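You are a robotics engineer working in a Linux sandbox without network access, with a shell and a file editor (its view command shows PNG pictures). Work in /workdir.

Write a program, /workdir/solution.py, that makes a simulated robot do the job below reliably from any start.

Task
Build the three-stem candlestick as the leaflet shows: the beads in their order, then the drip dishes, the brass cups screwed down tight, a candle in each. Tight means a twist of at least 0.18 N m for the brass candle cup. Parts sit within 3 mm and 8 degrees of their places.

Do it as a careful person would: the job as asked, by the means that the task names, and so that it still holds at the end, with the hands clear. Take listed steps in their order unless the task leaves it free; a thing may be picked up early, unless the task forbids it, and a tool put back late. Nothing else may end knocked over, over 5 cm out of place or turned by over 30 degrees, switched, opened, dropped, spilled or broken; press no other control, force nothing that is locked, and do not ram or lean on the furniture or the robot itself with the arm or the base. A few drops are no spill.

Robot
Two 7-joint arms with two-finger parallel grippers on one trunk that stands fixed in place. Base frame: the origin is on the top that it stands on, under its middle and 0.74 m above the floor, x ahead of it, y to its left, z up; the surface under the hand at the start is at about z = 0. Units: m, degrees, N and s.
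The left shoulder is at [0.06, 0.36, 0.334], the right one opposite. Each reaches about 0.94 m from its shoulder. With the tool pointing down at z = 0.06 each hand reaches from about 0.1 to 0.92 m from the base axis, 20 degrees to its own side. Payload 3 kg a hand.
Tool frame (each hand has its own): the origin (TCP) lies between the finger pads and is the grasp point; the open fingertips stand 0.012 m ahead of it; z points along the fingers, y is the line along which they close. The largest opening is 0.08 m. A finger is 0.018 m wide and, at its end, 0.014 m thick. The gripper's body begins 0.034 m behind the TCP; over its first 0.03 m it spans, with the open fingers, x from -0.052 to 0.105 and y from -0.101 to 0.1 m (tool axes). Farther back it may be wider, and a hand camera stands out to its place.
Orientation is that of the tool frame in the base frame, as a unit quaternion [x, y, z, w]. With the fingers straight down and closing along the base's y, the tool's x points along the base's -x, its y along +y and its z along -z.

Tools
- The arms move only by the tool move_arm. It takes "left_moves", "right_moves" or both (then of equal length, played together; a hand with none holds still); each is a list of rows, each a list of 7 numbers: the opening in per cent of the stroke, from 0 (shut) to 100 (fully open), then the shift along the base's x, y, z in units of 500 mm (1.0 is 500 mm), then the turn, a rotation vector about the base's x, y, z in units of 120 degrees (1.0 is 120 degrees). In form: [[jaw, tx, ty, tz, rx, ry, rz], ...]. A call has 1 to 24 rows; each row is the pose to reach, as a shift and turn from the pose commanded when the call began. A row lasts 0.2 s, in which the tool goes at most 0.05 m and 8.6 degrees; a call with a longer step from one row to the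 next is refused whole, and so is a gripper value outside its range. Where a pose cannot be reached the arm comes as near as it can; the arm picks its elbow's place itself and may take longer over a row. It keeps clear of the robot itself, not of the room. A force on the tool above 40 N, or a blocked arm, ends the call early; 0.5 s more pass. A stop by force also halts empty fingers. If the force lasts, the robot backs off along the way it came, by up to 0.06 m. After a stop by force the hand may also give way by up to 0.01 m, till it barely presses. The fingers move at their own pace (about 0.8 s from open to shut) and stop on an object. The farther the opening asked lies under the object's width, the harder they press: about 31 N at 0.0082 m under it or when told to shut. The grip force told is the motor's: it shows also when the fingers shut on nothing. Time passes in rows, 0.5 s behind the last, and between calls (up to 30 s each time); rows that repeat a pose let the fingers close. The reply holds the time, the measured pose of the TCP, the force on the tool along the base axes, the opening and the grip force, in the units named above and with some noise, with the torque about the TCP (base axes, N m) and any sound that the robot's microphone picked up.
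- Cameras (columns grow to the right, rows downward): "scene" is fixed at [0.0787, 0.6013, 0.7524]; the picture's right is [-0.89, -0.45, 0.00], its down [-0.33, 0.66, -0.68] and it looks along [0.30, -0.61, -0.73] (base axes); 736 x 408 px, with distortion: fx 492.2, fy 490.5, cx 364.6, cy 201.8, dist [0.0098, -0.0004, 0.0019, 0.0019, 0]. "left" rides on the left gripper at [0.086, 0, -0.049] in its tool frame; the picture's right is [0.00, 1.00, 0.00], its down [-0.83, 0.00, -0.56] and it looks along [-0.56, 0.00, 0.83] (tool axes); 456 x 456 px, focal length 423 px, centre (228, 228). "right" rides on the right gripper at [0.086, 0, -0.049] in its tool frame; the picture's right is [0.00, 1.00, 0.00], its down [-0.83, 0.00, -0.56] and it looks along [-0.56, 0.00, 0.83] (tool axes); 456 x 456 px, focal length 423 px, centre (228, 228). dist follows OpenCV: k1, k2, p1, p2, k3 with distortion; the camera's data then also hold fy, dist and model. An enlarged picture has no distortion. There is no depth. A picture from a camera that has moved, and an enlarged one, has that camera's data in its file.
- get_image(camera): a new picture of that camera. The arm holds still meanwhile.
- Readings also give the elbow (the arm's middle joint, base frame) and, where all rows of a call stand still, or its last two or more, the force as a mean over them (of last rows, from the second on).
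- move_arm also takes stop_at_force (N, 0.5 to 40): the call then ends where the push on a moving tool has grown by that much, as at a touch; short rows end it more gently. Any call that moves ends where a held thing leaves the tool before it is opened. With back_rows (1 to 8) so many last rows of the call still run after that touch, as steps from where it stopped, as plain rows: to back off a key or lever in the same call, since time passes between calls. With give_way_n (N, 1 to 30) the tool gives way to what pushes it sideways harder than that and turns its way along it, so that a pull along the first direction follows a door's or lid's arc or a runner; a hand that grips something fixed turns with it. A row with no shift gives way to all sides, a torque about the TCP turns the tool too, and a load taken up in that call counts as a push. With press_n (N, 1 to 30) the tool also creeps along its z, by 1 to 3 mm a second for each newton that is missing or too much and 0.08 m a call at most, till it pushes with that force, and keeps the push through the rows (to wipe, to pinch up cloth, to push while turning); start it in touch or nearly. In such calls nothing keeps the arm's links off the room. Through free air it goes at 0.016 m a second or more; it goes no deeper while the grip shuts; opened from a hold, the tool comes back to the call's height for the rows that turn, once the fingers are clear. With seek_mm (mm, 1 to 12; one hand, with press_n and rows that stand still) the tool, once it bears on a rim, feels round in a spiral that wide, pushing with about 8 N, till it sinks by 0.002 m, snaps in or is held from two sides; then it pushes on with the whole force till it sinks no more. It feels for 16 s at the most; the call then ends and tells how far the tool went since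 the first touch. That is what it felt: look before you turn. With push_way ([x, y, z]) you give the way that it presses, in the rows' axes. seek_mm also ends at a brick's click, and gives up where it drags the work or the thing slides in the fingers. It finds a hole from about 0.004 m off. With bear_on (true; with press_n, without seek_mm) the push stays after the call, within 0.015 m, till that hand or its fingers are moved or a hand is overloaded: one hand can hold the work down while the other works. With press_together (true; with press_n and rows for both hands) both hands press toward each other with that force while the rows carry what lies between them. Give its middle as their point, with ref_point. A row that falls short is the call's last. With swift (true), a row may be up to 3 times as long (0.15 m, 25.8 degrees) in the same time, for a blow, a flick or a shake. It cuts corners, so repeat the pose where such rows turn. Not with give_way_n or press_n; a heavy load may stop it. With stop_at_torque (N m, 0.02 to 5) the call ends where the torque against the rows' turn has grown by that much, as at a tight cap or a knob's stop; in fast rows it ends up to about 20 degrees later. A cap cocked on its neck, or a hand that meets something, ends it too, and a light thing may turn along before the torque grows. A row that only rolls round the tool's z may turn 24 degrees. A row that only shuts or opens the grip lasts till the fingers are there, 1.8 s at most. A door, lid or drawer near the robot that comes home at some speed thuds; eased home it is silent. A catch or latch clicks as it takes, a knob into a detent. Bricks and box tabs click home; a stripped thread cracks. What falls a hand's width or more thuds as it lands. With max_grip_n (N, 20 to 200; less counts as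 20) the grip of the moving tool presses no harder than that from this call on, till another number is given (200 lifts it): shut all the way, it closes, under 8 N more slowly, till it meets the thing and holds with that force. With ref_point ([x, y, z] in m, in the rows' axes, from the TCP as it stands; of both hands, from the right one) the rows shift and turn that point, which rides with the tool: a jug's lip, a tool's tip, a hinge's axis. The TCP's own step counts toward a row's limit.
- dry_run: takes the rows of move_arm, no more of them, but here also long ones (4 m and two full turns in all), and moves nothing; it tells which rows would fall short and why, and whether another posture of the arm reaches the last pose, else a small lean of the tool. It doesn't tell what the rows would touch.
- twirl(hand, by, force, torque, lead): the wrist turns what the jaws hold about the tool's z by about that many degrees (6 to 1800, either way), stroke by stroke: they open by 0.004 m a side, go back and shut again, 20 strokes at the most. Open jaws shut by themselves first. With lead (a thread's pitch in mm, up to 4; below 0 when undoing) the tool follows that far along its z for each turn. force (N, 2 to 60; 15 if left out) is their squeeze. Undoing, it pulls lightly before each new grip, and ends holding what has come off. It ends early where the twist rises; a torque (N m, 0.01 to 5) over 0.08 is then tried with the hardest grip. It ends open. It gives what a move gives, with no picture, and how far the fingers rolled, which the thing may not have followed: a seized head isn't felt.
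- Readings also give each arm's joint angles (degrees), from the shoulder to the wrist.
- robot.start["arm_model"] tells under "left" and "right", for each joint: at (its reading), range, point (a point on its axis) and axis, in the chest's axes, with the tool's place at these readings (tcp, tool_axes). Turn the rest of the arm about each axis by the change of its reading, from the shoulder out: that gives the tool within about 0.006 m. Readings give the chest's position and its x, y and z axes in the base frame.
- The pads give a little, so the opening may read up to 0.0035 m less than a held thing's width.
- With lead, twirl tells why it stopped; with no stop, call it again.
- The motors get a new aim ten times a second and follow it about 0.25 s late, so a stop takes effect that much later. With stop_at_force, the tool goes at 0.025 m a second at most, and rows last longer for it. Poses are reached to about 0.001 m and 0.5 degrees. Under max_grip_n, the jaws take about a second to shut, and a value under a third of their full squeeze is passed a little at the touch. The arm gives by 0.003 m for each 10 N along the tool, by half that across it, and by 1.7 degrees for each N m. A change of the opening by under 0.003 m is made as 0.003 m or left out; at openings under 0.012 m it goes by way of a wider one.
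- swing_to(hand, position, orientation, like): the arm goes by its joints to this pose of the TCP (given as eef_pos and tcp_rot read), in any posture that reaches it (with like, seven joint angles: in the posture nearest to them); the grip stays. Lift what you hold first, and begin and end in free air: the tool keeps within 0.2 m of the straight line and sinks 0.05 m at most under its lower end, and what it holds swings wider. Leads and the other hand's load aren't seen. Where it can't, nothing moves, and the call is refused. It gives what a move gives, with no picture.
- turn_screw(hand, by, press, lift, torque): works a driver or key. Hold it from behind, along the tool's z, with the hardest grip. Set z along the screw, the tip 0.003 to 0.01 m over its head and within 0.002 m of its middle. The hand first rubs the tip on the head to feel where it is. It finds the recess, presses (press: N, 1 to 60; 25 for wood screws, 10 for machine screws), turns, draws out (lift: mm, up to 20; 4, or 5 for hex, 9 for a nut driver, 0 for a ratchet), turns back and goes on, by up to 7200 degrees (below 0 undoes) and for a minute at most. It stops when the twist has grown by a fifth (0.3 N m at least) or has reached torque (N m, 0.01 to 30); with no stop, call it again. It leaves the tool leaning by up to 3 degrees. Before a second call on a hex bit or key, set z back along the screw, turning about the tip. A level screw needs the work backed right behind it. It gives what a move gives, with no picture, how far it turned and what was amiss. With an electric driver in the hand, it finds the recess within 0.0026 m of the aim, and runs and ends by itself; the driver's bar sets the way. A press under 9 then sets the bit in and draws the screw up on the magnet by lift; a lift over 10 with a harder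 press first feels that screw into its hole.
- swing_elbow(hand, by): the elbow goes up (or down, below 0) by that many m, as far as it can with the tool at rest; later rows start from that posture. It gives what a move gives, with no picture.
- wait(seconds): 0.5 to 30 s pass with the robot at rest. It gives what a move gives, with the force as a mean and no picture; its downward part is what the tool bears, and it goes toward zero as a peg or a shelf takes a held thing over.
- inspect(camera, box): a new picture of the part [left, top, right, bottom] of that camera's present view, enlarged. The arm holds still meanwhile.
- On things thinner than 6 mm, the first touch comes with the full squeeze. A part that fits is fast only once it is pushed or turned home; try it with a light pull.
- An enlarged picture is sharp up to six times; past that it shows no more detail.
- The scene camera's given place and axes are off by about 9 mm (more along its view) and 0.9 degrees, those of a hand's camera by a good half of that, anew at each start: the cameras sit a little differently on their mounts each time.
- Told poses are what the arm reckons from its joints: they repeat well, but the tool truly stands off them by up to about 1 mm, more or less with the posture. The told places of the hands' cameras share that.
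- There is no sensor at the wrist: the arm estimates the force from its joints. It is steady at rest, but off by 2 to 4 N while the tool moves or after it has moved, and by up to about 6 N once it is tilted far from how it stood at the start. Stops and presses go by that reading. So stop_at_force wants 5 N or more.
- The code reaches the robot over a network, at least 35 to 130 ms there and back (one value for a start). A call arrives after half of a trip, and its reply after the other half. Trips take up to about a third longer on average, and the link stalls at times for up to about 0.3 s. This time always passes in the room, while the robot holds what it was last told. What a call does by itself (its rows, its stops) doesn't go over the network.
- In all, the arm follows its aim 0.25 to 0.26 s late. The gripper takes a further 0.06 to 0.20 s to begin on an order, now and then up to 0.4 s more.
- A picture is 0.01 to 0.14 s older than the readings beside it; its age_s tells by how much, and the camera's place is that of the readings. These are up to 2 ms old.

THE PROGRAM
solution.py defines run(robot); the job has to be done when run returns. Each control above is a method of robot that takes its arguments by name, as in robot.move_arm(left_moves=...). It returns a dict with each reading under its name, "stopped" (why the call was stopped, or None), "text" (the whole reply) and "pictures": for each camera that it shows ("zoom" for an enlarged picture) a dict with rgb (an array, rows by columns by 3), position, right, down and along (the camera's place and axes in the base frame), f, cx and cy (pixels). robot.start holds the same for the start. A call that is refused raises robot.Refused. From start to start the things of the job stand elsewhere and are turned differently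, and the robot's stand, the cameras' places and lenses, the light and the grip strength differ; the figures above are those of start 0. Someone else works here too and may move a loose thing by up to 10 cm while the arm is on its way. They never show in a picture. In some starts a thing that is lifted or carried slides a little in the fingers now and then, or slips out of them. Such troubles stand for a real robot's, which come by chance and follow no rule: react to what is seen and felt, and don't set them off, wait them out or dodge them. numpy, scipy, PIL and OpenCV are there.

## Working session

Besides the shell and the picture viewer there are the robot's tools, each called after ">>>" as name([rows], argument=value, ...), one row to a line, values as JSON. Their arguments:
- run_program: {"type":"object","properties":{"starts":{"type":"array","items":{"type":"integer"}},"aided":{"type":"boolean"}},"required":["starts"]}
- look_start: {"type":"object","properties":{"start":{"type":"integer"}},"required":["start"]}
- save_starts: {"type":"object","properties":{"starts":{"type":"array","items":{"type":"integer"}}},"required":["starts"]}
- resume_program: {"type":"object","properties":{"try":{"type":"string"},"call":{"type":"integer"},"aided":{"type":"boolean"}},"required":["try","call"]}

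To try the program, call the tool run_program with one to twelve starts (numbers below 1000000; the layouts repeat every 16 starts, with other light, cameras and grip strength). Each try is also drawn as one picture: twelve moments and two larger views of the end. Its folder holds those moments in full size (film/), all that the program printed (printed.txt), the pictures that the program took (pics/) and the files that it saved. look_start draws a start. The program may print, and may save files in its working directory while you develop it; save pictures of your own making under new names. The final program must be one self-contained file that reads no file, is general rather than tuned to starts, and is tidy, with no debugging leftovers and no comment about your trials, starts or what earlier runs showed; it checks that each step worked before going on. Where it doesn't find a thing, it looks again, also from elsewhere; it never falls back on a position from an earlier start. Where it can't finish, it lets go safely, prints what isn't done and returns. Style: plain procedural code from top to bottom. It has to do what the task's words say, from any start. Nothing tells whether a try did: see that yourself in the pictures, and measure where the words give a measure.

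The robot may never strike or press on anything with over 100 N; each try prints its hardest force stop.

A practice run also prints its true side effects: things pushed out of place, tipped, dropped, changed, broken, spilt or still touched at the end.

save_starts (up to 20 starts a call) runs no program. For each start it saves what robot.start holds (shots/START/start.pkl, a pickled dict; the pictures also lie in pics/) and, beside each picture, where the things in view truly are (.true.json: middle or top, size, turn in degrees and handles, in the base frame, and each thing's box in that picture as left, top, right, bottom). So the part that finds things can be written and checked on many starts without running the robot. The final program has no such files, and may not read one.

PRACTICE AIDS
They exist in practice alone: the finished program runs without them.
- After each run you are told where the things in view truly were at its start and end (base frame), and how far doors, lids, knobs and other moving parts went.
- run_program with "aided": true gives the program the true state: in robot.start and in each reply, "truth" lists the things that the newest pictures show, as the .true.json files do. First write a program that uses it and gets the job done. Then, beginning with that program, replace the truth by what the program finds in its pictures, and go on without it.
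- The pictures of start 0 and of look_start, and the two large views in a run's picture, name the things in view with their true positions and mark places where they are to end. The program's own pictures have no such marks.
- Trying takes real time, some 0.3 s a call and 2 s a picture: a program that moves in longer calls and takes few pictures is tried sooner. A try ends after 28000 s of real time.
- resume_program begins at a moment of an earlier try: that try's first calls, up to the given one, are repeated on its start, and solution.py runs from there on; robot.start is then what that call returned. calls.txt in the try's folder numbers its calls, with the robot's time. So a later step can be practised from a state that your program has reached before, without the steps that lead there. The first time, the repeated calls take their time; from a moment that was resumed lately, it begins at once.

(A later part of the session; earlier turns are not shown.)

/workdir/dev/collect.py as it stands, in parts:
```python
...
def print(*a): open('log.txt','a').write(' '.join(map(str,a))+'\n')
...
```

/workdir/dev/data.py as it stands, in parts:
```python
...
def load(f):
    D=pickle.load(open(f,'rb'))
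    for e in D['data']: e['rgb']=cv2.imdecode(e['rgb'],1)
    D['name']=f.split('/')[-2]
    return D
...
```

```bash
cd /workdir && cat src/j_plan.py src/k_act.py src/l_job.py; cat dev/t9.py dev/stub.py dev/data.py
```

```text
# ------------------------------------------------------------------ planning

APPROACH = 0.05     # the straight stretch before and after a grip
FIRST_TURN = 160    # degrees that a cup is turned before the fingers first let go of it
HOVER_GAP = 0.04    # between a held part and its stem while both are looked at


def open_width(name):
    return 2 * KINDS[name]["radius"] + 0.012


def grip_for(name, slant):
    """The part's pose in the tool frame, such that it is upright when the tool leans by `slant`."""
    rotation = turn((0, 1, 0), -slant) @ np.diag([-1.0, 1.0, -1.0])
    return pose(0.0045 * UP - GRIP_ABOVE_MIDDLE.get(name, 0) * rotation[:, 2], rotation)


def spun(centre, axis):
    return np.array([pose(centre, upright_to(axis) @ turn(UP, spin)) for spin in range(0, 360, 15)])


def usable(hand, poses, part, extra_cost=0.0):
    """Those tool poses that the open hand can go to and leave, as (cost, pose, posture), the best first."""
    shapes = obstacles(hand, [part])
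    floors = [shape for shape in shapes if shape is world["room"][0] or shape is world["board"]]
    things = [shape for shape in shapes if not any(shape is floor for floor in floors)]
    balls = gripper_balls(open_width(part["kind"]))
    keep = np.flatnonzero(poses[:, 2, 2] < -0.3)
    keep = keep[tool_clearance(poses[keep], balls, floors) > 0]
    gaps = np.full(len(keep), FAR_ENOUGH)
    for stage in (poses, *(way for d in (APPROACH / 2, APPROACH) for way in (backed(poses, d), shifted(poses, d * UP)))):
        gaps = np.minimum(gaps, tool_clearance(stage[keep], balls, things))
        keep, gaps = keep[gaps > -0.002], gaps[gaps > -0.002]
    costs = np.broadcast_to(extra_cost, len(poses))[keep] + 4 * np.clip(1 - gaps / 0.015, 0, None) ** 2
    keep, costs = keep[np.argsort(costs)[:72]], np.sort(costs)[:72]
    if len(keep) == 0:
        return []
    q, strains = postures_for(hand, poses[keep], shapes)
    for stage in (backed(poses[keep], APPROACH), shifted(poses[keep], APPROACH * UP)):
        strains[~inverse(hand, stage, q)[1]] = np.inf
    costs += strains
    return [(costs[i], poses[keep[i]], q[i]) for i in np.argsort(costs) if np.isfinite(costs[i])]


def picks(hand, part, slant):
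    axes = [part["axis"], -part["axis"]] if KINDS[part["kind"]]["either way"] else [part["axis"]]
    poses = np.concatenate([spun(part["centre"], axis) for axis in axes]) @ np.linalg.inv(grip_for(part["kind"], slant))
    askew = np.abs(poses[:, 2, 1])
    return usable(hand, poses[askew < 0.6], part, 3 * askew[askew < 0.6])


def release_height(name, stem, grip):
    """How high the part's middle is when it is let go: at its seat, or as low as the stem's tip lets the hand go."""
    seat = stack_top(world["stacks"][stem]) + KINDS[name]["height"] / 2
    return max(seat, TIPS[stem, 2] - 0.029 - grip[2, 3])


def mountings(hand, part, slant, stem):
    grip = grip_for(part["kind"], slant)
    poses = spun(on_stem(stem, release_height(part["kind"], stem, grip)), UP) @ np.linalg.inv(grip)
    options = usable(hand, poses, part)
    if part["kind"] == "cup":
        wound_up = world["arms"][hand]["range"][6, 0] + np.radians(FIRST_TURN + 15)
        options = [(cost + 2 * max(0, wound_up - q[6]), T, q) for cost, T, q in options]
    return sorted(options, key=lambda option: option[0])


def free_places(part, hands):
    """Roomy, level places within easy reach of one of these hands, with the room that each has."""
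    grid = around(np.array([0.3, 0, 0]), 0.4, 0.02)
    grid = grid[(grid[:, 0] > 0.12) & (grid[:, 0] < 0.5)]
    floors = floor_at(grid[:, None] + (KINDS[part["kind"]]["radius"] + 0.018) * fan(UP[None], 8))
    spans = np.array([np.linalg.norm((grid - world["arms"][hand]["point"][0])[:, :2], axis=1) for hand in hands])
    level = (np.ptp(floors, axis=1) == 0) & (floors[:, 0] < STAND_HALF[2]) & ((spans > 0.33) & (spans < 0.78)).any(0)
    grid = grid[level] + floors[level, :1] * UP
    things = [shape for shape in obstacles(hands[0], [part]) if shape is not world["room"][0] and shape is not world["board"]]
    room = np.min([distance_to(shape, grid + 0.025 * UP) for shape in things], 0).clip(max=0.09)
    places = []
    for i in np.argsort(0.02 * np.abs(grid[:, 1]) - room):
        if room[i] > KINDS[part["kind"]]["radius"] + 0.015 and all(np.linalg.norm(grid[i] - p) > 0.055 for p, _ in places):
            places.append((grid[i], room[i]))
    return places[:14]


def set_downs(hand, part, grip, lean, places):
    """The ways to bring the held part down on one of the places with the tool at that lean."""
    poses, costs = [], []
    for yaw in range(0, 360, 20):
        rotation = tool_rotation(yaw, lean)
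        to_tool = depth_below(part["kind"], rotation @ grip[:3, 2]) * UP - rotation @ grip[:3, 3]
        poses += [pose(place + to_tool, rotation) for place, _ in places]
        costs += [20 * (0.09 - room) for _, room in places]
    return usable(hand, np.array(poses), part, costs) if places else []


def cheapest(part, slants, goals):
    """The best plan to take the part at one of the slants and bring it to one of `goals(hand, slant)`."""
    best = None
    for hand in (world["working hand"], OTHER[world["working hand"]]):
        change = 0.0 if hand == world["working hand"] else 0.7
        for slant in slants:
            starts = picks(hand, part, slant)
            if starts and (best is None or change + starts[0][0] < best["cost"]):
                ends = goals(hand, slant)
                if ends and (best is None or change + starts[0][0] + ends[0][0] < best["cost"]):
                    best = {"cost": change + starts[0][0] + ends[0][0], "hand": hand, "slant": slant, "picks": starts, "goals": ends}
    return best


def plan_mounting(part, stem):
    slants = (0, 20, -20, 40, 55, -45, 70) if part["kind"] == "candle" else (0,)
    return cheapest(part, slants, lambda hand, slant: [(cost + abs(slant) / 15, T, q) for cost, T, q in mountings(hand, part, slant, stem)])


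def plan_standing(part, places):
    """Set the part down upright, or so nearly so that it drops flat by itself."""
    most = {"dish": 86, "candle": 0}.get(part["kind"], 15)

    def goals(hand, slant):
        for lean in sorted(range(-40, 65, 5), key=lambda lean: abs(lean - slant)):
            options = set_downs(hand, part, grip_for(part["kind"], slant), lean, places) if abs(lean - slant) <= most else []
            if options:
                return [(cost + abs(lean - slant) / 8, T, q) for cost, T, q in options]
        return []

    return cheapest(part, range(-40 - most // 5 * 5, 65 + most, 5), goals)


def plan_laying(part, places):
    """Lay the part on its side where there is room to stand it up from."""
    def goals(hand, slant):
        grip = grip_for(part["kind"], slant)
        return set_downs(hand, part, grip, slant - 90 * np.sign(slant), places)

    plan = cheapest(part, [side * slant for slant in (60, 75, 90, 105, 120, 135, 145, 150) for side in (1, -1)], goals)
    for i, (_, T, _) in enumerate(plan["goals"][:12] if plan and part["sure"] else []):
        laid = T @ grip_for(part["kind"], plan["slant"])
        before = dict(part)
        part.update(centre=laid[:3, 3], axis=laid[:3, 2])
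        can_stand = any(picks(hand, part, slant) for hand in HANDS for slant in (60, -42))
        part.update(before)
        if can_stand:
            return {**plan, "goals": plan["goals"][i:]}
    return plan


def plan_for(part, stem):
    """What to do next with the part: mount it if that can be done, else stand it up, else lay it somewhere better."""
    mounting = part["sure"] and plan_mounting(part, stem)
    if mounting and mounting["cost"] < 6:
        return {**mounting, "stem": stem}
    places = free_places(part, [hand for hand in HANDS if mountings(hand, part, 0, stem)] or HANDS)
    standing = (part["sure"] or part["axis"][2] > 0.9) and plan_standing(part, places)
    if mounting and (not standing or mounting["cost"] < standing["cost"] + 2):
        return {**mounting, "stem": stem}
    if standing and standing["cost"] < 9:
        return standing
    plans = [plan for plan in (standing, plan_laying(part, places)) if plan]
    return min(plans, key=lambda plan: plan["cost"] + 4 * (plan is not standing), default=None)


# ------------------------------------------------------------------ handling

def checked(stopped, doing):
    if stopped:
        raise Setback(f"stopped while {doing}: {stopped}")


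def go_near(hand, options, offset):
    """Travel to the offset pose of the best option that can be got to; return that option's pose."""
    for _, T, q in options[:8]:
        near, reached = inverse(hand, offset(T)[None], [q])
        if reached[0] and travel(hand, near[0]):
            checked(slide(hand, offset(T)), "closing in")
            return T
    raise Setback(f"the {hand} arm found no way")


def last_look(hand, part):
    """See that the part is still there, and where exactly; return how far it is from where it was expected."""
    view = close_up(steady_picture(hand), part["centre"], 0.06 if part["kind"] == "candle" else 0.045)
    if view:
        guesses = around(part["centre"], 0.012, 0.006)
        centre, axis, score = fit(part["kind"], [view], guesses, part["axis"], (0.02, 0.02, 1e-4, 0.1), (5, 2.5, 1.2, 0.8))
        note("last look", part["kind"], centre - part["centre"], angle_between(axis, part["axis"]), score)
        if score > 0.08 and np.linalg.norm(centre - part["centre"]) < 0.012 and angle_between(axis, part["axis"]) < 15:
            return centre - part["centre"]
    part.update(sure=False, tried=[])
    raise Setback(f"the {part['kind']} part is not where it was")


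def pick_up(hand, part, slant, options):
    set_jaws(hand, open_width(part["kind"]))
    T = go_near(hand, options, lambda T: backed(T, APPROACH))
    T = shifted(T, last_look(hand, part))
    part.update(sure=False, tried=[])
    checked(slide(hand, backed(T, APPROACH - 0.005)), "lining up")
    checked(slide(hand, T, 0.003, stop_at_force=8), "reaching for a part")
    set_jaws(hand, 0, max_grip_n=HANDLING_GRIP)
    note("grip", grip_width(hand), np.linalg.inv(T) @ tool_pose(hand)[:, 3])
    if abs(grip_width(hand) + 0.001 - 2 * KINDS[part["kind"]]["radius"]) > 0.004:
        set_jaws(hand, open_width(part["kind"]))
        raise Setback(f"the fingers did not close on the {part['kind']} part as they should")
    world["held"] = {"hand": hand, "part": part, "grip": grip_for(part["kind"], slant)}
    checked(slide(hand, shifted(T, APPROACH * UP), 0.01), "lifting a part")


def regard_grip(view):
    """Measure how the held part sits in the fingers now; return how far its foot has moved across its axis."""
    held = world["held"]
    name, was = held["part"]["kind"], view["tool"] @ held["grip"]
    if grip_width(held["hand"]) < KINDS[name]["radius"]:
        raise Setback(f"the {name} part has left the fingers")
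    shifts = np.array([(x, 0, z) for x in (-0.006, 0, 0.006) for z in (-0.004, 0, 0.005, 0.01)]) @ view["tool"][:3, :3].T
    turning = 0.3 if name in ("cup", "candle", "dish") else 0.03
    centre, axis, score = fit(name, [view], was[:3, 3] + shifts, was[:3, 2], (0.01, 0.01, 0.01, turning), (4, 2, 1), -1)
    hinge = view["tool"][:3, 1]
    tipped = np.degrees(np.arcsin(np.cross(was[:3, 2], axis) @ hinge))
    now = pose(centre - hinge * (hinge @ (centre - was[:3, 3])), turn(hinge, tipped) @ was[:3, :3])
    note("in hand", name, (np.linalg.inv(view["tool"]) @ now - held["grip"])[:3, 3], tipped, score)
    truth_in_hand()
    return now, tipped, score


def let_go(hand):
    part = world["held"]["part"]
    place = tool_pose(hand) @ world["held"]["grip"]
    set_jaws(hand, open_width(part["kind"]))
    part.update(centre=place[:3, 3], axis=place[:3, 2], sure=False, tried=[])
    world["held"] = None
    checked(slide(hand, backed(tool_pose(hand), APPROACH), 0.012), "drawing back")


def set_down(hand, options):
    T = go_near(hand, options, lambda T: shifted(T, APPROACH * UP))
    regard_grip(steady_picture(hand))
    checked(slide(hand, shifted(T, 0.015 * UP), 0.004, stop_at_force=8), "lowering a part")
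    stopped = slide(hand, shifted(T, -0.001 * UP), 0.0015, stop_at_force=5)
    note("set down", stopped, tool_pose(hand)[:3, 3] - T[:3, 3])
    let_go(hand)


def line_up(hand, stem):
    """Look at the stem and at the held part; return the tool's pose with the part's foot on the stem's top."""
    held = world["held"]
    wide = steady_picture(hand)
    regard_grip(wide)
    seen = sight_crown(wide, stem, 0.012)
    if not seen:
        raise Setback("the stem is not where it was")
    top = seen[0] + (KINDS["cup"]["height"] / 2 if crown(stem)[0] == "cup" else 0) * UP
    now = tool_pose(hand) @ held["grip"]
    upright = pose(top + KINDS[held["part"]["kind"]]["height"] / 2 * UP, upright_to(now[:3, 2]).T @ now[:3, :3])
    return upright @ np.linalg.inv(held["grip"])


def put_on(hand, stem, options):
    """Bring the held part over the stem and down on it as far as it has to go."""
    name, grip = world["held"]["part"]["kind"], world["held"]["grip"]
    touching = crown(stem)[1] + (KINDS["cup"]["height"] / 2 if name == "candle" else 0) + KINDS[name]["height"] / 2
    way_down = touching - release_height(name, stem, grip)
    go_near(hand, options, lambda T: shifted(T, (way_down + HOVER_GAP) * UP))
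    T = line_up(hand, stem)
    checked(slide(hand, shifted(T, 0.006 * UP), 0.01), "nearing the stem")
    stopped = slide(hand, shifted(T, -(way_down + 0.002 * (name in ("cup", "candle"))) * UP), 0.0025, stop_at_force=7)
    sunk = T[2, 3] - tool_pose(hand)[2, 3]
    note("put on", name, sunk, way_down, stopped, world["readings"][hand + "_wrist_force"])
    if sunk < (0.002 if name == "cup" else way_down - 0.004):
        raise Setback(f"the {name} part did not go onto its stem")


def twist(hand):
    """The torque that the wrist gives about its fingers, in the sense that screws a cup on."""
    return -np.array(world["readings"][hand + "_wrist_torque"]) @ tool_pose(hand)[:3, 2]


def roll(hand, degrees, step, **options):
    T = tool_pose(hand)
    turns = np.linspace(0, degrees, int(np.ceil(abs(degrees) / step)) + 1)[1:]
    return move(hand, np.array([T @ pose(rotation=turn(UP, by)) for by in turns]), **options)


def screw_down(hand):
    """Start the thread, run the cup down until it bears on the dish, and tighten it."""
    note("first turn", roll(hand, FIRST_TURN, 16, press_n=3), tool_pose(hand)[:3, 3])
    for _ in range(3):
        stopped = call("twirl", hand=hand, by=1500, force=15, torque=0.25, lead=1.25)["stopped"]
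        note("twirl", stopped, tool_pose(hand)[:3, 3], world["readings"]["text"][-150:])
        if stopped:
            break
    world["opening"][hand] = open_width("cup")
    room = np.degrees(posture(hand)[6] - world["arms"][hand]["range"][6, 0])
    roll(hand, -max(20, 100 - room), 20)
    roll(hand, 10, 5)
    idle = twist(hand)
    set_jaws(hand, 0, max_grip_n=200)
    for _ in range(20):
        roll(hand, 2, 2, press_n=10)
        note("tighten", idle, twist(hand), world["readings"][hand + "_wrist_force"], tool_pose(hand)[:3, 3])
        truth_near("cup")
        if twist(hand) - idle > TIGHT:
            return
    raise Setback("the cup does not get tight")


def is_seated(wide, name, stem):
    seat = on_stem(stem, stack_top(world["stacks"][stem]) + KINDS[name]["height"] / 2)
    view = wide and close_up(wide, seat, 0.06 if name == "candle" else 0.045)
    if not view:
        return False
    guesses = np.concatenate([around(seat + rise * UP, 0.003, 0.003) for rise in (0, 0.006, 0.012)])
    centre, axis, score = fit(name, [view], guesses, UP, (0.002, 0.002, 0.02, 0.05), (4, 2, 1.2, 0.8))
    note("seated", name, centre - seat, angle_between(axis, UP), score)
    return score > 0.15 and abs(centre[2] - seat[2]) < 0.004 and angle_between(axis, UP) < 7


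def mount(hand, stem, options):
    part = world["held"]["part"]
    put_on(hand, stem, options)
    if part["kind"] == "cup":
        screw_down(hand)
    let_go(hand)
    if not is_seated(steady_picture(hand), part["kind"], stem):
        raise Setback(f"the {part['kind']} part does not sit right")
    forget(part)
    world["stacks"][stem].append(part["kind"])
    if part["kind"] == "cup":
        locate_stand(hand)


# ------------------------------------------------------------------- the job

def get_bearings():
    """Find the stand, calibrate both cameras on it, and survey the table."""
    world["room"] = room_about(pose((0.3, 0, 0)), pose((0.46, 0, 0)), 0.6) + [box(pose((0.4, 0, 0)), (0.25, 0.6, 0.14))]
    take_turn("left")
    locate_stand("left")
    views = survey("left")
    measure_room(views)
    calibrate("left")
    measure_room(views)
    note_parts(views)
    take_turn("right")
    calibrate("right")
    study_new_parts()


def look_again(widely):
    hand = world["working hand"]
    take_turn(hand)
    locate_stand(hand)
    note_parts(survey(hand, widely))
    study_new_parts()


def make_safe():
    """After a setback: lift the hand clear, and put down what it still holds."""
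    hand, held = world["working hand"], world["held"]
    if held and grip_width(hand) < KINDS[held["part"]["kind"]]["radius"]:
        world["held"] = held = None
    if held:
        slide(hand, shifted(tool_pose(hand), APPROACH * UP), 0.01)
        places = free_places(held["part"], HANDS)
        lean = round(np.degrees(np.arctan2(held["grip"][0, 2], -held["grip"][2, 2])))
        set_down(hand, set_downs(hand, held["part"], held["grip"], lean, places))
    elif tool_pose(hand)[2, 3] < 0.2:
        slide(hand, backed(tool_pose(hand), 0.04), 0.01)
    set_jaws(hand, FULL_OPENING)


def advance(name, stem):
    """Bring a part of that kind one move nearer to its stem."""
    study_new_parts()
    parts = [part for part in world["parts"] if part["kind"] == name]
    for part in sorted(parts, key=lambda part: (not part.get("sure"), np.linalg.norm(part["centre"] - on_stem(stem, 0)))):
        part.setdefault("sure", False)
        plan = plan_for(part, stem)
        note("plan", name, part["centre"], part["axis"], plan and (plan["hand"], plan["slant"], plan["cost"], plan.get("stem")))
        if plan:
            take_turn(plan["hand"])
            pick_up(plan["hand"], part, plan["slant"], plan["picks"])
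            if "stem" in plan:
                mount(plan["hand"], stem, plan["goals"])
            else:
                set_down(plan["hand"], plan["goals"])
            return
    raise Setback(f"no {name} part is to be found within reach")


def run(robot):
    world.update({"robot": robot, "readings": robot.start, "held": None, "stand": None, "parts": [], "stacks": [[], [], []],
                  "arms": {hand: read_arm(robot.start, hand) for hand in HANDS}, "working hand": "left",
                  "opening": dict.fromkeys(HANDS, FULL_OPENING), "mount error": dict.fromkeys(HANDS, np.eye(4))})
    get_bearings()
    for name, stem in JOB:
        level, setbacks = len(world["stacks"][stem]), 0
        for _ in range(10):
            try:
                advance(name, stem)
            except Setback as setback:
                print(f"{name} on stem {stem}: {setback}")
                setbacks += 1
                if setbacks > 3:
                    return
                make_safe()
                look_again(setbacks > 1)
            if len(world["stacks"][stem]) > level:
                break
        else:
            return
    take_turn(world["working hand"])
    travel(world["working hand"], np.radians(READY))
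# offline planning test on studied parts
from data import *
import time,sys
exec(open('dev/lib.py').read()); NOTES=False
np.set_printoptions(precision=2,suppress=True,linewidth=200)
cal=pickle.load(open('dev/cal.pkl','rb')); F=pickle.load(open('dev/fits.pkl','rb'))
S=pickle.load(open('shots/0/start.pkl','rb'))
world.update({'readings':dict(S),'arms':{h:read_arm(S,h) for h in HANDS},'working hand':'left'})
for h in HANDS: world['readings'][h+'_joint angles']=PARKED
for f in RUNS:
    D=load(f); b=D['base']; world['mount error']=cal[D['name']]; world['stand']=pose(b); world['stacks']=[[],[],[]]
    measure_room([e for e in D['data'] if e['tag']=='survey' and e['hand']=='left'])
    P=world['parts']=[dict(kind=o['kind'],centre=o['c'],axis=o['a'] if o['tilt'] else UP,sure=True) for o in F if o['run']==D['name']]
    for p in P:
        if p['kind']=='cup' and p['centre'][0]<.05: p.update(centre=np.array([.044,.248,.014]),axis=np.array([0,1.,0]),sure=False)
    print(D['name'],b); line=''
    for name,stem in JOB:
        C=sorted([p for p in world['parts'] if p['kind']==name],key=lambda p:np.linalg.norm(p['centre']-on_stem(stem,0)))
        if C:
            p=C[0]
            for k in range(4):
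                t=time.time(); pl=plan_for(p,stem); t=time.time()-t
                if pl is None: print('   NO PLAN',name,p['centre'],p['axis']); break
                world['working hand']=pl['hand']
                if 'stem' in pl: line+=f" {name[:3]}:{pl['hand'][0]}{pl['slant'] or ''}/{pl['cost']:.1f}"; break
                g=pl['goals'][0][1]@grip_for(name,pl['slant'])
                print('  ',name,p['centre'],p['axis'],pl['hand'],pl['slant'],round(pl['cost'],1),'pick',round(pl['picks'][0][0],1),'->',g[:3,3],g[:3,2],round(t,1),'s')
                p.update(centre=g[:3,3],axis=g[:3,2],sure=True)
                if g[2,2]>.9: p.update(axis=UP,centre=g[:3,3]*(1,1,0)+UP*(floor_at(g[:3,3])+KINDS[name]['height']/2))
            forget(p)
        world['stacks'][stem].append(name)
    print('  ',line)
def kind_of(n):
    for k in ('cup','dish','green','blue','purple','yellow','orange d'):
        if k in n: return k.split()[0]
    return 'candle' if n=='red candle' else None
def stand_shapes():
    b=world['base']
    return [box(pose(b+(0,0,.027)),(.045,.13,.015))]+[capsule(b+(0,y,0),b+(0,y,z-.004),.006) for y,z in((-.09,.122),(0,.14),(.09,.122))]
def setup(robot,things=None):
    s=robot.start
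    world.update(robot=robot,readings=s,arms={h:read_arm(s,h) for h in HANDS},opening={h:.08 for h in HANDS},held=None)
    T=things or s['truth']
    world['parts']=[dict(kind=kind_of(o['name']),centre=np.array(o['centre']),axis=UP.copy(),tilt=o['tilt']) for o in T if kind_of(o['name'])]
    c=np.mean([p['centre'] for p in world['parts'] if p['kind']=='candle'],0)
    b=world['base']=np.array([c[0]+.105,c[1]+.225,0])
    world['room']=[box(pose((0,0,-.5)),(3,3,.5)),box(pose(b+(-.03,0,0)),(.15,.32,.012)),box(pose(b+(.86,0,0)),(.5,3,3)),box(pose(b+(.74,0,1.25)),(.5,3,.5)),box(pose(b+(0,-1.19,0)),(3,.5,3)),
       box(pose(b+(.135,0,0),turn((0,1,0),30))@pose((.05,0,.155)),(.05,.24,.155)),box(pose(b+(-.105,-.225,.02)),(.02,.075,.008))]
import pickle,cv2,glob,numpy as np
RUNS=sorted(glob.glob('/workdir/runs/018*/data.pkl')+glob.glob('/workdir/runs/019*/data.pkl'))
def load(f):
    D=pickle.load(open(f,'rb'))
    for e in D['data']: e['rgb']=cv2.imdecode(e['rgb'],1)
    D['name']=f.split('/')[-2]
    return D
bgr=lambda v: v['rgb'][...,::-1].copy()
def draw(g,view,name,c,a,im=None,col=(0,0,255)):
    im=bgr(view) if im is None else im
    P,N,W=g['edge_points'](g['KINDS'][name],np.array([c]),np.array([a]),g['camera_pose'](view)[:3,3])
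    uv=g['project'](view,P[0]); ok=g['in_sight'](view,uv)
    for p,w,o in zip(uv,W[0],ok):
        if w>0: cv2.circle(im,tuple(int(v) for v in (p*8).round()),14,col if o else (255,255,0),-1,cv2.LINE_AA,3)
    return im
def groups(D):
    G={}
    for e in D['data']:
        if e['tag']=='part': G.setdefault((e['hand'],tuple(e['centre'])),[]).append(e)
    return list(G.values())
def sphere(n):
    i=np.arange(n)+.5; z=1-2*i/n; a=i*2.399963; return np.c_[np.sqrt(1-z*z)*np.cos(a),np.sqrt(1-z*z)*np.sin(a),z]
```

View /workdir/start0/pics/000_scene.png

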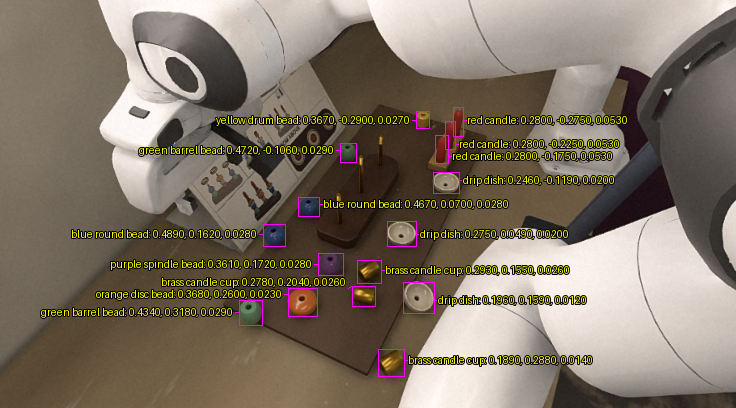

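```bash
cd /workdir && ls runs shots/13 shots/13/pics; python3 - <<'E'
import json,glob
for n in range(16):
    seen={}
    for f in glob.glob(f'shots/{n}/**/*.true.json',recursive=True):
        d=json.load(open(f))
        T=d if isinstance(d,list) else d.get('things',d)
        for o in T:
            c=o.get('centre') or o.get('middle')
            seen[(o['name'],tuple(round(x,3) for x in c))]=o
    print(n, '; '.join(f"{k[0].split()[0][:3]}{k[0].split()[-1][:3]}({k[1][0]:.2f},{k[1][1]:.2f},{k[1][2]:.3f}){'T%d'%o['tilt'] if o.get('tilt') else ''}" for k,o in sorted(seen.items())))
E
```

```text
runs:
002_start1
003_start0
004_start0
005_start13
006_start2
007_start2
008_start2
009_start15
010_start15
011_start13
011_start15
012_start2
013_start2
014_start2
015_start2
016_start2
017_start2
018_start13
019_start18
019_start21
019_start23
019_start24
019_start26
019_start27
019_start30

shots/13:
pics
start.pkl

shots/13/pics:
000_left.json
000_left.png
000_left.true.json
000_right.json
000_right.png
000_right.true.json
000_scene.json
000_scene.png
000_scene.true.json
0 blubea(0.47,0.07,0.028); blubea(0.49,0.16,0.028); bracup(0.19,0.29,0.014)T90; bracup(0.28,0.20,0.026)T90; bracup(0.29,0.15,0.026)T90; dridis(0.20,0.16,0.012)T19; dridis(0.25,-0.12,0.020); dridis(0.28,0.05,0.020); grebea(0.43,0.32,0.029); grebea(0.47,-0.11,0.029); orabea(0.37,0.26,0.023); purbea(0.36,0.17,0.028); redcan(0.28,-0.28,0.053); redcan(0.28,-0.23,0.053); redcan(0.28,-0.17,0.053); yelbea(0.37,-0.29,0.027)
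1 blubea(0.48,-0.09,0.028); blubea(0.48,0.05,0.028); bracup(0.17,0.13,0.014)T90; bracup(0.23,0.20,0.026)T90; bracup(0.28,0.20,0.026)T90; dridis(0.22,-0.16,0.020); dridis(0.22,0.07,0.020); dridis(0.27,-0.05,0.020); grebea(0.38,-0.24,0.029); grebea(0.44,0.25,0.029); orabea(0.38,0.22,0.023); purbea(0.39,0.13,0.028); redcan(0.28,-0.33,0.053); redcan(0.28,-0.28,0.053); redcan(0.28,-0.23,0.053); yelbea(0.35,-0.35,0.027)
2 blubea(0.48,-0.13,0.028); blubea(0.53,0.16,0.020)T115; bracup(0.23,0.29,0.026)T90; bracup(0.31,0.15,0.026)T90; bracup(0.31,0.36,0.017); dridis(0.17,-0.17,0.008); dridis(0.22,0.09,0.020); dridis(0.24,0.00,0.020); grebea(0.48,0.26,0.029); grebea(0.52,-0.02,0.018)T90; orabea(0.37,0.31,0.023); purbea(0.39,0.18,0.028); redcan(0.28,-0.28,0.053); redcan(0.28,-0.23,0.053); redcan(0.28,-0.17,0.053); yelbea(0.41,-0.31,0.027)
3 blubea(0.48,0.00,0.028); blubea(0.49,0.16,0.028); bracup(0.19,0.13,0.014)T90; bracup(0.32,0.23,0.026)T90; bracup(0.37,0.31,0.014)T90; dridis(0.20,-0.24,0.013)T22; dridis(0.27,-0.05,0.020); dridis(0.29,0.08,0.020); grebea(0.44,0.23,0.029); grebea(0.53,-0.26,0.018)T90; orabea(0.38,0.22,0.023); purbea(0.43,0.12,0.028); redcan(0.28,-0.33,0.053); redcan(0.28,-0.28,0.053); redcan(0.28,-0.23,0.053); yelbea(0.45,-0.36,0.027)
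4 blubea(0.41,-0.23,0.028); blubea(0.47,-0.12,0.028); bracup(0.19,0.26,0.014)T90; bracup(0.22,0.15,0.026)T90; bracup(0.23,0.06,0.026)T90; dridis(0.19,-0.25,0.011)T14; dridis(0.23,-0.02,0.020); dridis(0.23,-0.10,0.020); grebea(0.46,0.07,0.029); grebea(0.49,0.26,0.029); orabea(0.38,0.22,0.023); purbea(0.47,0.00,0.028); redcan(0.28,-0.33,0.053); redcan(0.28,-0.28,0.053); redcan(0.28,-0.23,0.053); yelbea(0.35,-0.34,0.027)
5 blubea(0.41,-0.23,0.028); blubea(0.49,0.13,0.028); bracup(0.18,0.07,0.017); bracup(0.19,0.34,0.014)T90; bracup(0.23,0.22,0.026)T90; dridis(0.19,-0.22,0.008); dridis(0.21,0.14,0.016)T33; dridis(0.27,-0.04,0.020); grebea(0.45,0.22,0.029); grebea(0.48,-0.13,0.029); orabea(0.38,0.22,0.023); purbea(0.35,0.14,0.028); redcan(0.28,-0.33,0.053); redcan(0.28,-0.28,0.053); redcan(0.28,-0.23,0.053); yelbea(0.53,-0.37,0.015)T90
6 blubea(0.40,-0.22,0.028); blubea(0.48,0.14,0.028); bracup(0.23,0.11,0.026)T90; bracup(0.23,0.25,0.026)T90; bracup(0.32,0.18,0.026)T90; dridis(0.18,-0.22,0.008); dridis(0.21,0.01,0.016)T32; dridis(0.25,-0.10,0.020); grebea(0.48,-0.15,0.029); grebea(0.48,0.25,0.029); orabea(0.40,0.22,0.023); purbea(0.38,0.14,0.028); redcan(0.28,-0.33,0.053); redcan(0.28,-0.28,0.053); redcan(0.28,-0.23,0.053); yelbea(0.42,-0.32,0.027)
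7 blubea(0.39,-0.20,0.028); blubea(0.44,0.08,0.028); bracup(0.10,0.20,0.014)T90; bracup(0.24,-0.01,0.026)T90; bracup(0.24,0.28,0.026)T90; dridis(0.14,0.15,0.008); dridis(0.15,-0.11,0.015)T27; dridis(0.17,0.03,0.020); grebea(0.43,0.29,0.029); grebea(0.44,0.01,0.029); orabea(0.32,0.23,0.023); purbea(0.46,0.16,0.019)T51; redcan(0.23,-0.28,0.053); redcan(0.23,-0.23,0.053); redcan(0.23,-0.17,0.053); yelbea(0.33,-0.29,0.027)
8 blubea(0.44,-0.35,0.028); blubea(0.48,-0.04,0.028); bracup(0.22,0.01,0.026)T90; bracup(0.23,0.10,0.026)T90; bracup(0.34,0.22,0.014)T90; dridis(0.19,-0.31,0.011)T14; dridis(0.24,-0.15,0.020); dridis(0.27,-0.24,0.020); grebea(0.45,0.09,0.029); grebea(0.52,-0.23,0.019)T74; orabea(0.38,0.12,0.023); purbea(0.49,-0.15,0.028); redcan(0.28,-0.42,0.053); redcan(0.28,-0.38,0.053); redcan(0.28,-0.33,0.053); yelbea(0.36,-0.40,0.027)
9 blubea(0.36,-0.26,0.028); blubea(0.48,0.08,0.028); bracup(0.27,0.06,0.026)T90; bracup(0.31,0.23,0.026)T90; bracup(0.33,0.29,0.014)T90; dridis(0.17,0.12,0.008); dridis(0.22,-0.18,0.020); dridis(0.28,-0.07,0.020); grebea(0.47,-0.08,0.029); grebea(0.56,0.25,0.017)T180; orabea(0.38,0.22,0.023); purbea(0.38,0.14,0.028); redcan(0.28,-0.33,0.053); redcan(0.28,-0.28,0.053); redcan(0.28,-0.23,0.053); yelbea(0.49,-0.29,0.027)
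10 blubea(0.49,0.14,0.028); blubea(0.52,-0.11,0.020)T82; bracup(0.14,0.25,0.014)T90; bracup(0.24,0.17,0.026)T90; bracup(0.31,-0.10,0.026)T90; dridis(0.23,-0.04,0.020); dridis(0.25,0.09,0.020); dridis(0.26,-0.16,0.020); grebea(0.47,-0.26,0.029); grebea(0.48,0.23,0.029); orabea(0.38,0.27,0.023); purbea(0.48,0.02,0.028); redcan(0.28,-0.33,0.053); redcan(0.28,-0.28,0.053); redcan(0.28,-0.23,0.053); yelbea(0.47,-0.33,0.027)
11 blubea(0.40,0.15,0.028); blubea(0.47,-0.10,0.028); bracup(0.16,0.28,0.014)T90; bracup(0.26,0.18,0.026)T90; bracup(0.29,0.13,0.026)T90; dridis(0.18,-0.26,0.008); dridis(0.21,0.04,0.017)T37; dridis(0.23,-0.10,0.020); grebea(0.42,-0.27,0.029); grebea(0.45,0.25,0.029); orabea(0.35,0.22,0.023); purbea(0.49,0.07,0.028); redcan(0.28,-0.33,0.053); redcan(0.28,-0.28,0.053); redcan(0.28,-0.23,0.053); yelbea(0.32,-0.37,0.027)
12 blubea(0.48,-0.11,0.028); blubea(0.49,0.14,0.028); bracup(0.19,0.16,0.014)T90; bracup(0.24,0.08,0.026)T90; bracup(0.32,0.27,0.026)T90; dridis(0.20,-0.25,0.013)T22; dridis(0.22,-0.05,0.020); dridis(0.26,-0.14,0.020); grebea(0.44,0.26,0.029); grebea(0.47,0.03,0.029); orabea(0.35,0.21,0.023); purbea(0.38,0.14,0.028); redcan(0.28,-0.33,0.053); redcan(0.28,-0.28,0.053); redcan(0.28,-0.23,0.053); yelbea(0.35,-0.32,0.027)
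13 blubea(0.30,-0.18,0.028); blubea(0.42,0.09,0.028); bracup(0.04,0.25,0.014)T90; bracup(0.09,0.11,0.014)T90; bracup(0.27,0.27,0.026)T90; dridis(0.13,-0.15,0.008); dridis(0.16,0.01,0.017)T34; dridis(0.22,0.09,0.020); grebea(0.40,0.27,0.029); grebea(0.42,-0.04,0.029); orabea(0.33,0.27,0.023); purbea(0.33,0.19,0.028); redcan(0.23,-0.28,0.053); redcan(0.23,-0.23,0.053); redcan(0.23,-0.17,0.053); yelbea(0.47,-0.28,0.015)T90
14 blubea(0.36,-0.17,0.028); blubea(0.45,0.17,0.028); bracup(0.23,0.20,0.026)T90; bracup(0.24,0.31,0.026)T90; bracup(0.30,0.15,0.026)T90; dridis(0.20,-0.12,0.015)T29; dridis(0.24,0.07,0.020); dridis(0.29,-0.04,0.020); grebea(0.47,-0.15,0.029); grebea(0.56,0.23,0.017)T180; orabea(0.35,0.26,0.023); purbea(0.48,0.01,0.028); redcan(0.28,-0.28,0.053); redcan(0.28,-0.23,0.053); redcan(0.28,-0.17,0.053); yelbea(0.52,-0.36,0.015)T90
15 blubea(0.44,0.22,0.028); blubea(0.46,-0.08,0.028); bracup(0.25,0.28,0.026)T90; bracup(0.26,0.36,0.026)T90; bracup(0.27,-0.02,0.026)T90; dridis(0.19,-0.13,0.008); dridis(0.23,0.20,0.020); dridis(0.24,0.06,0.020); grebea(0.45,0.37,0.029); grebea(0.49,0.03,0.029); orabea(0.38,0.32,0.023); purbea(0.35,0.24,0.028); redcan(0.28,-0.23,0.053); redcan(0.28,-0.17,0.053); redcan(0.28,-0.12,0.053); yelbea(0.36,-0.25,0.027)
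```

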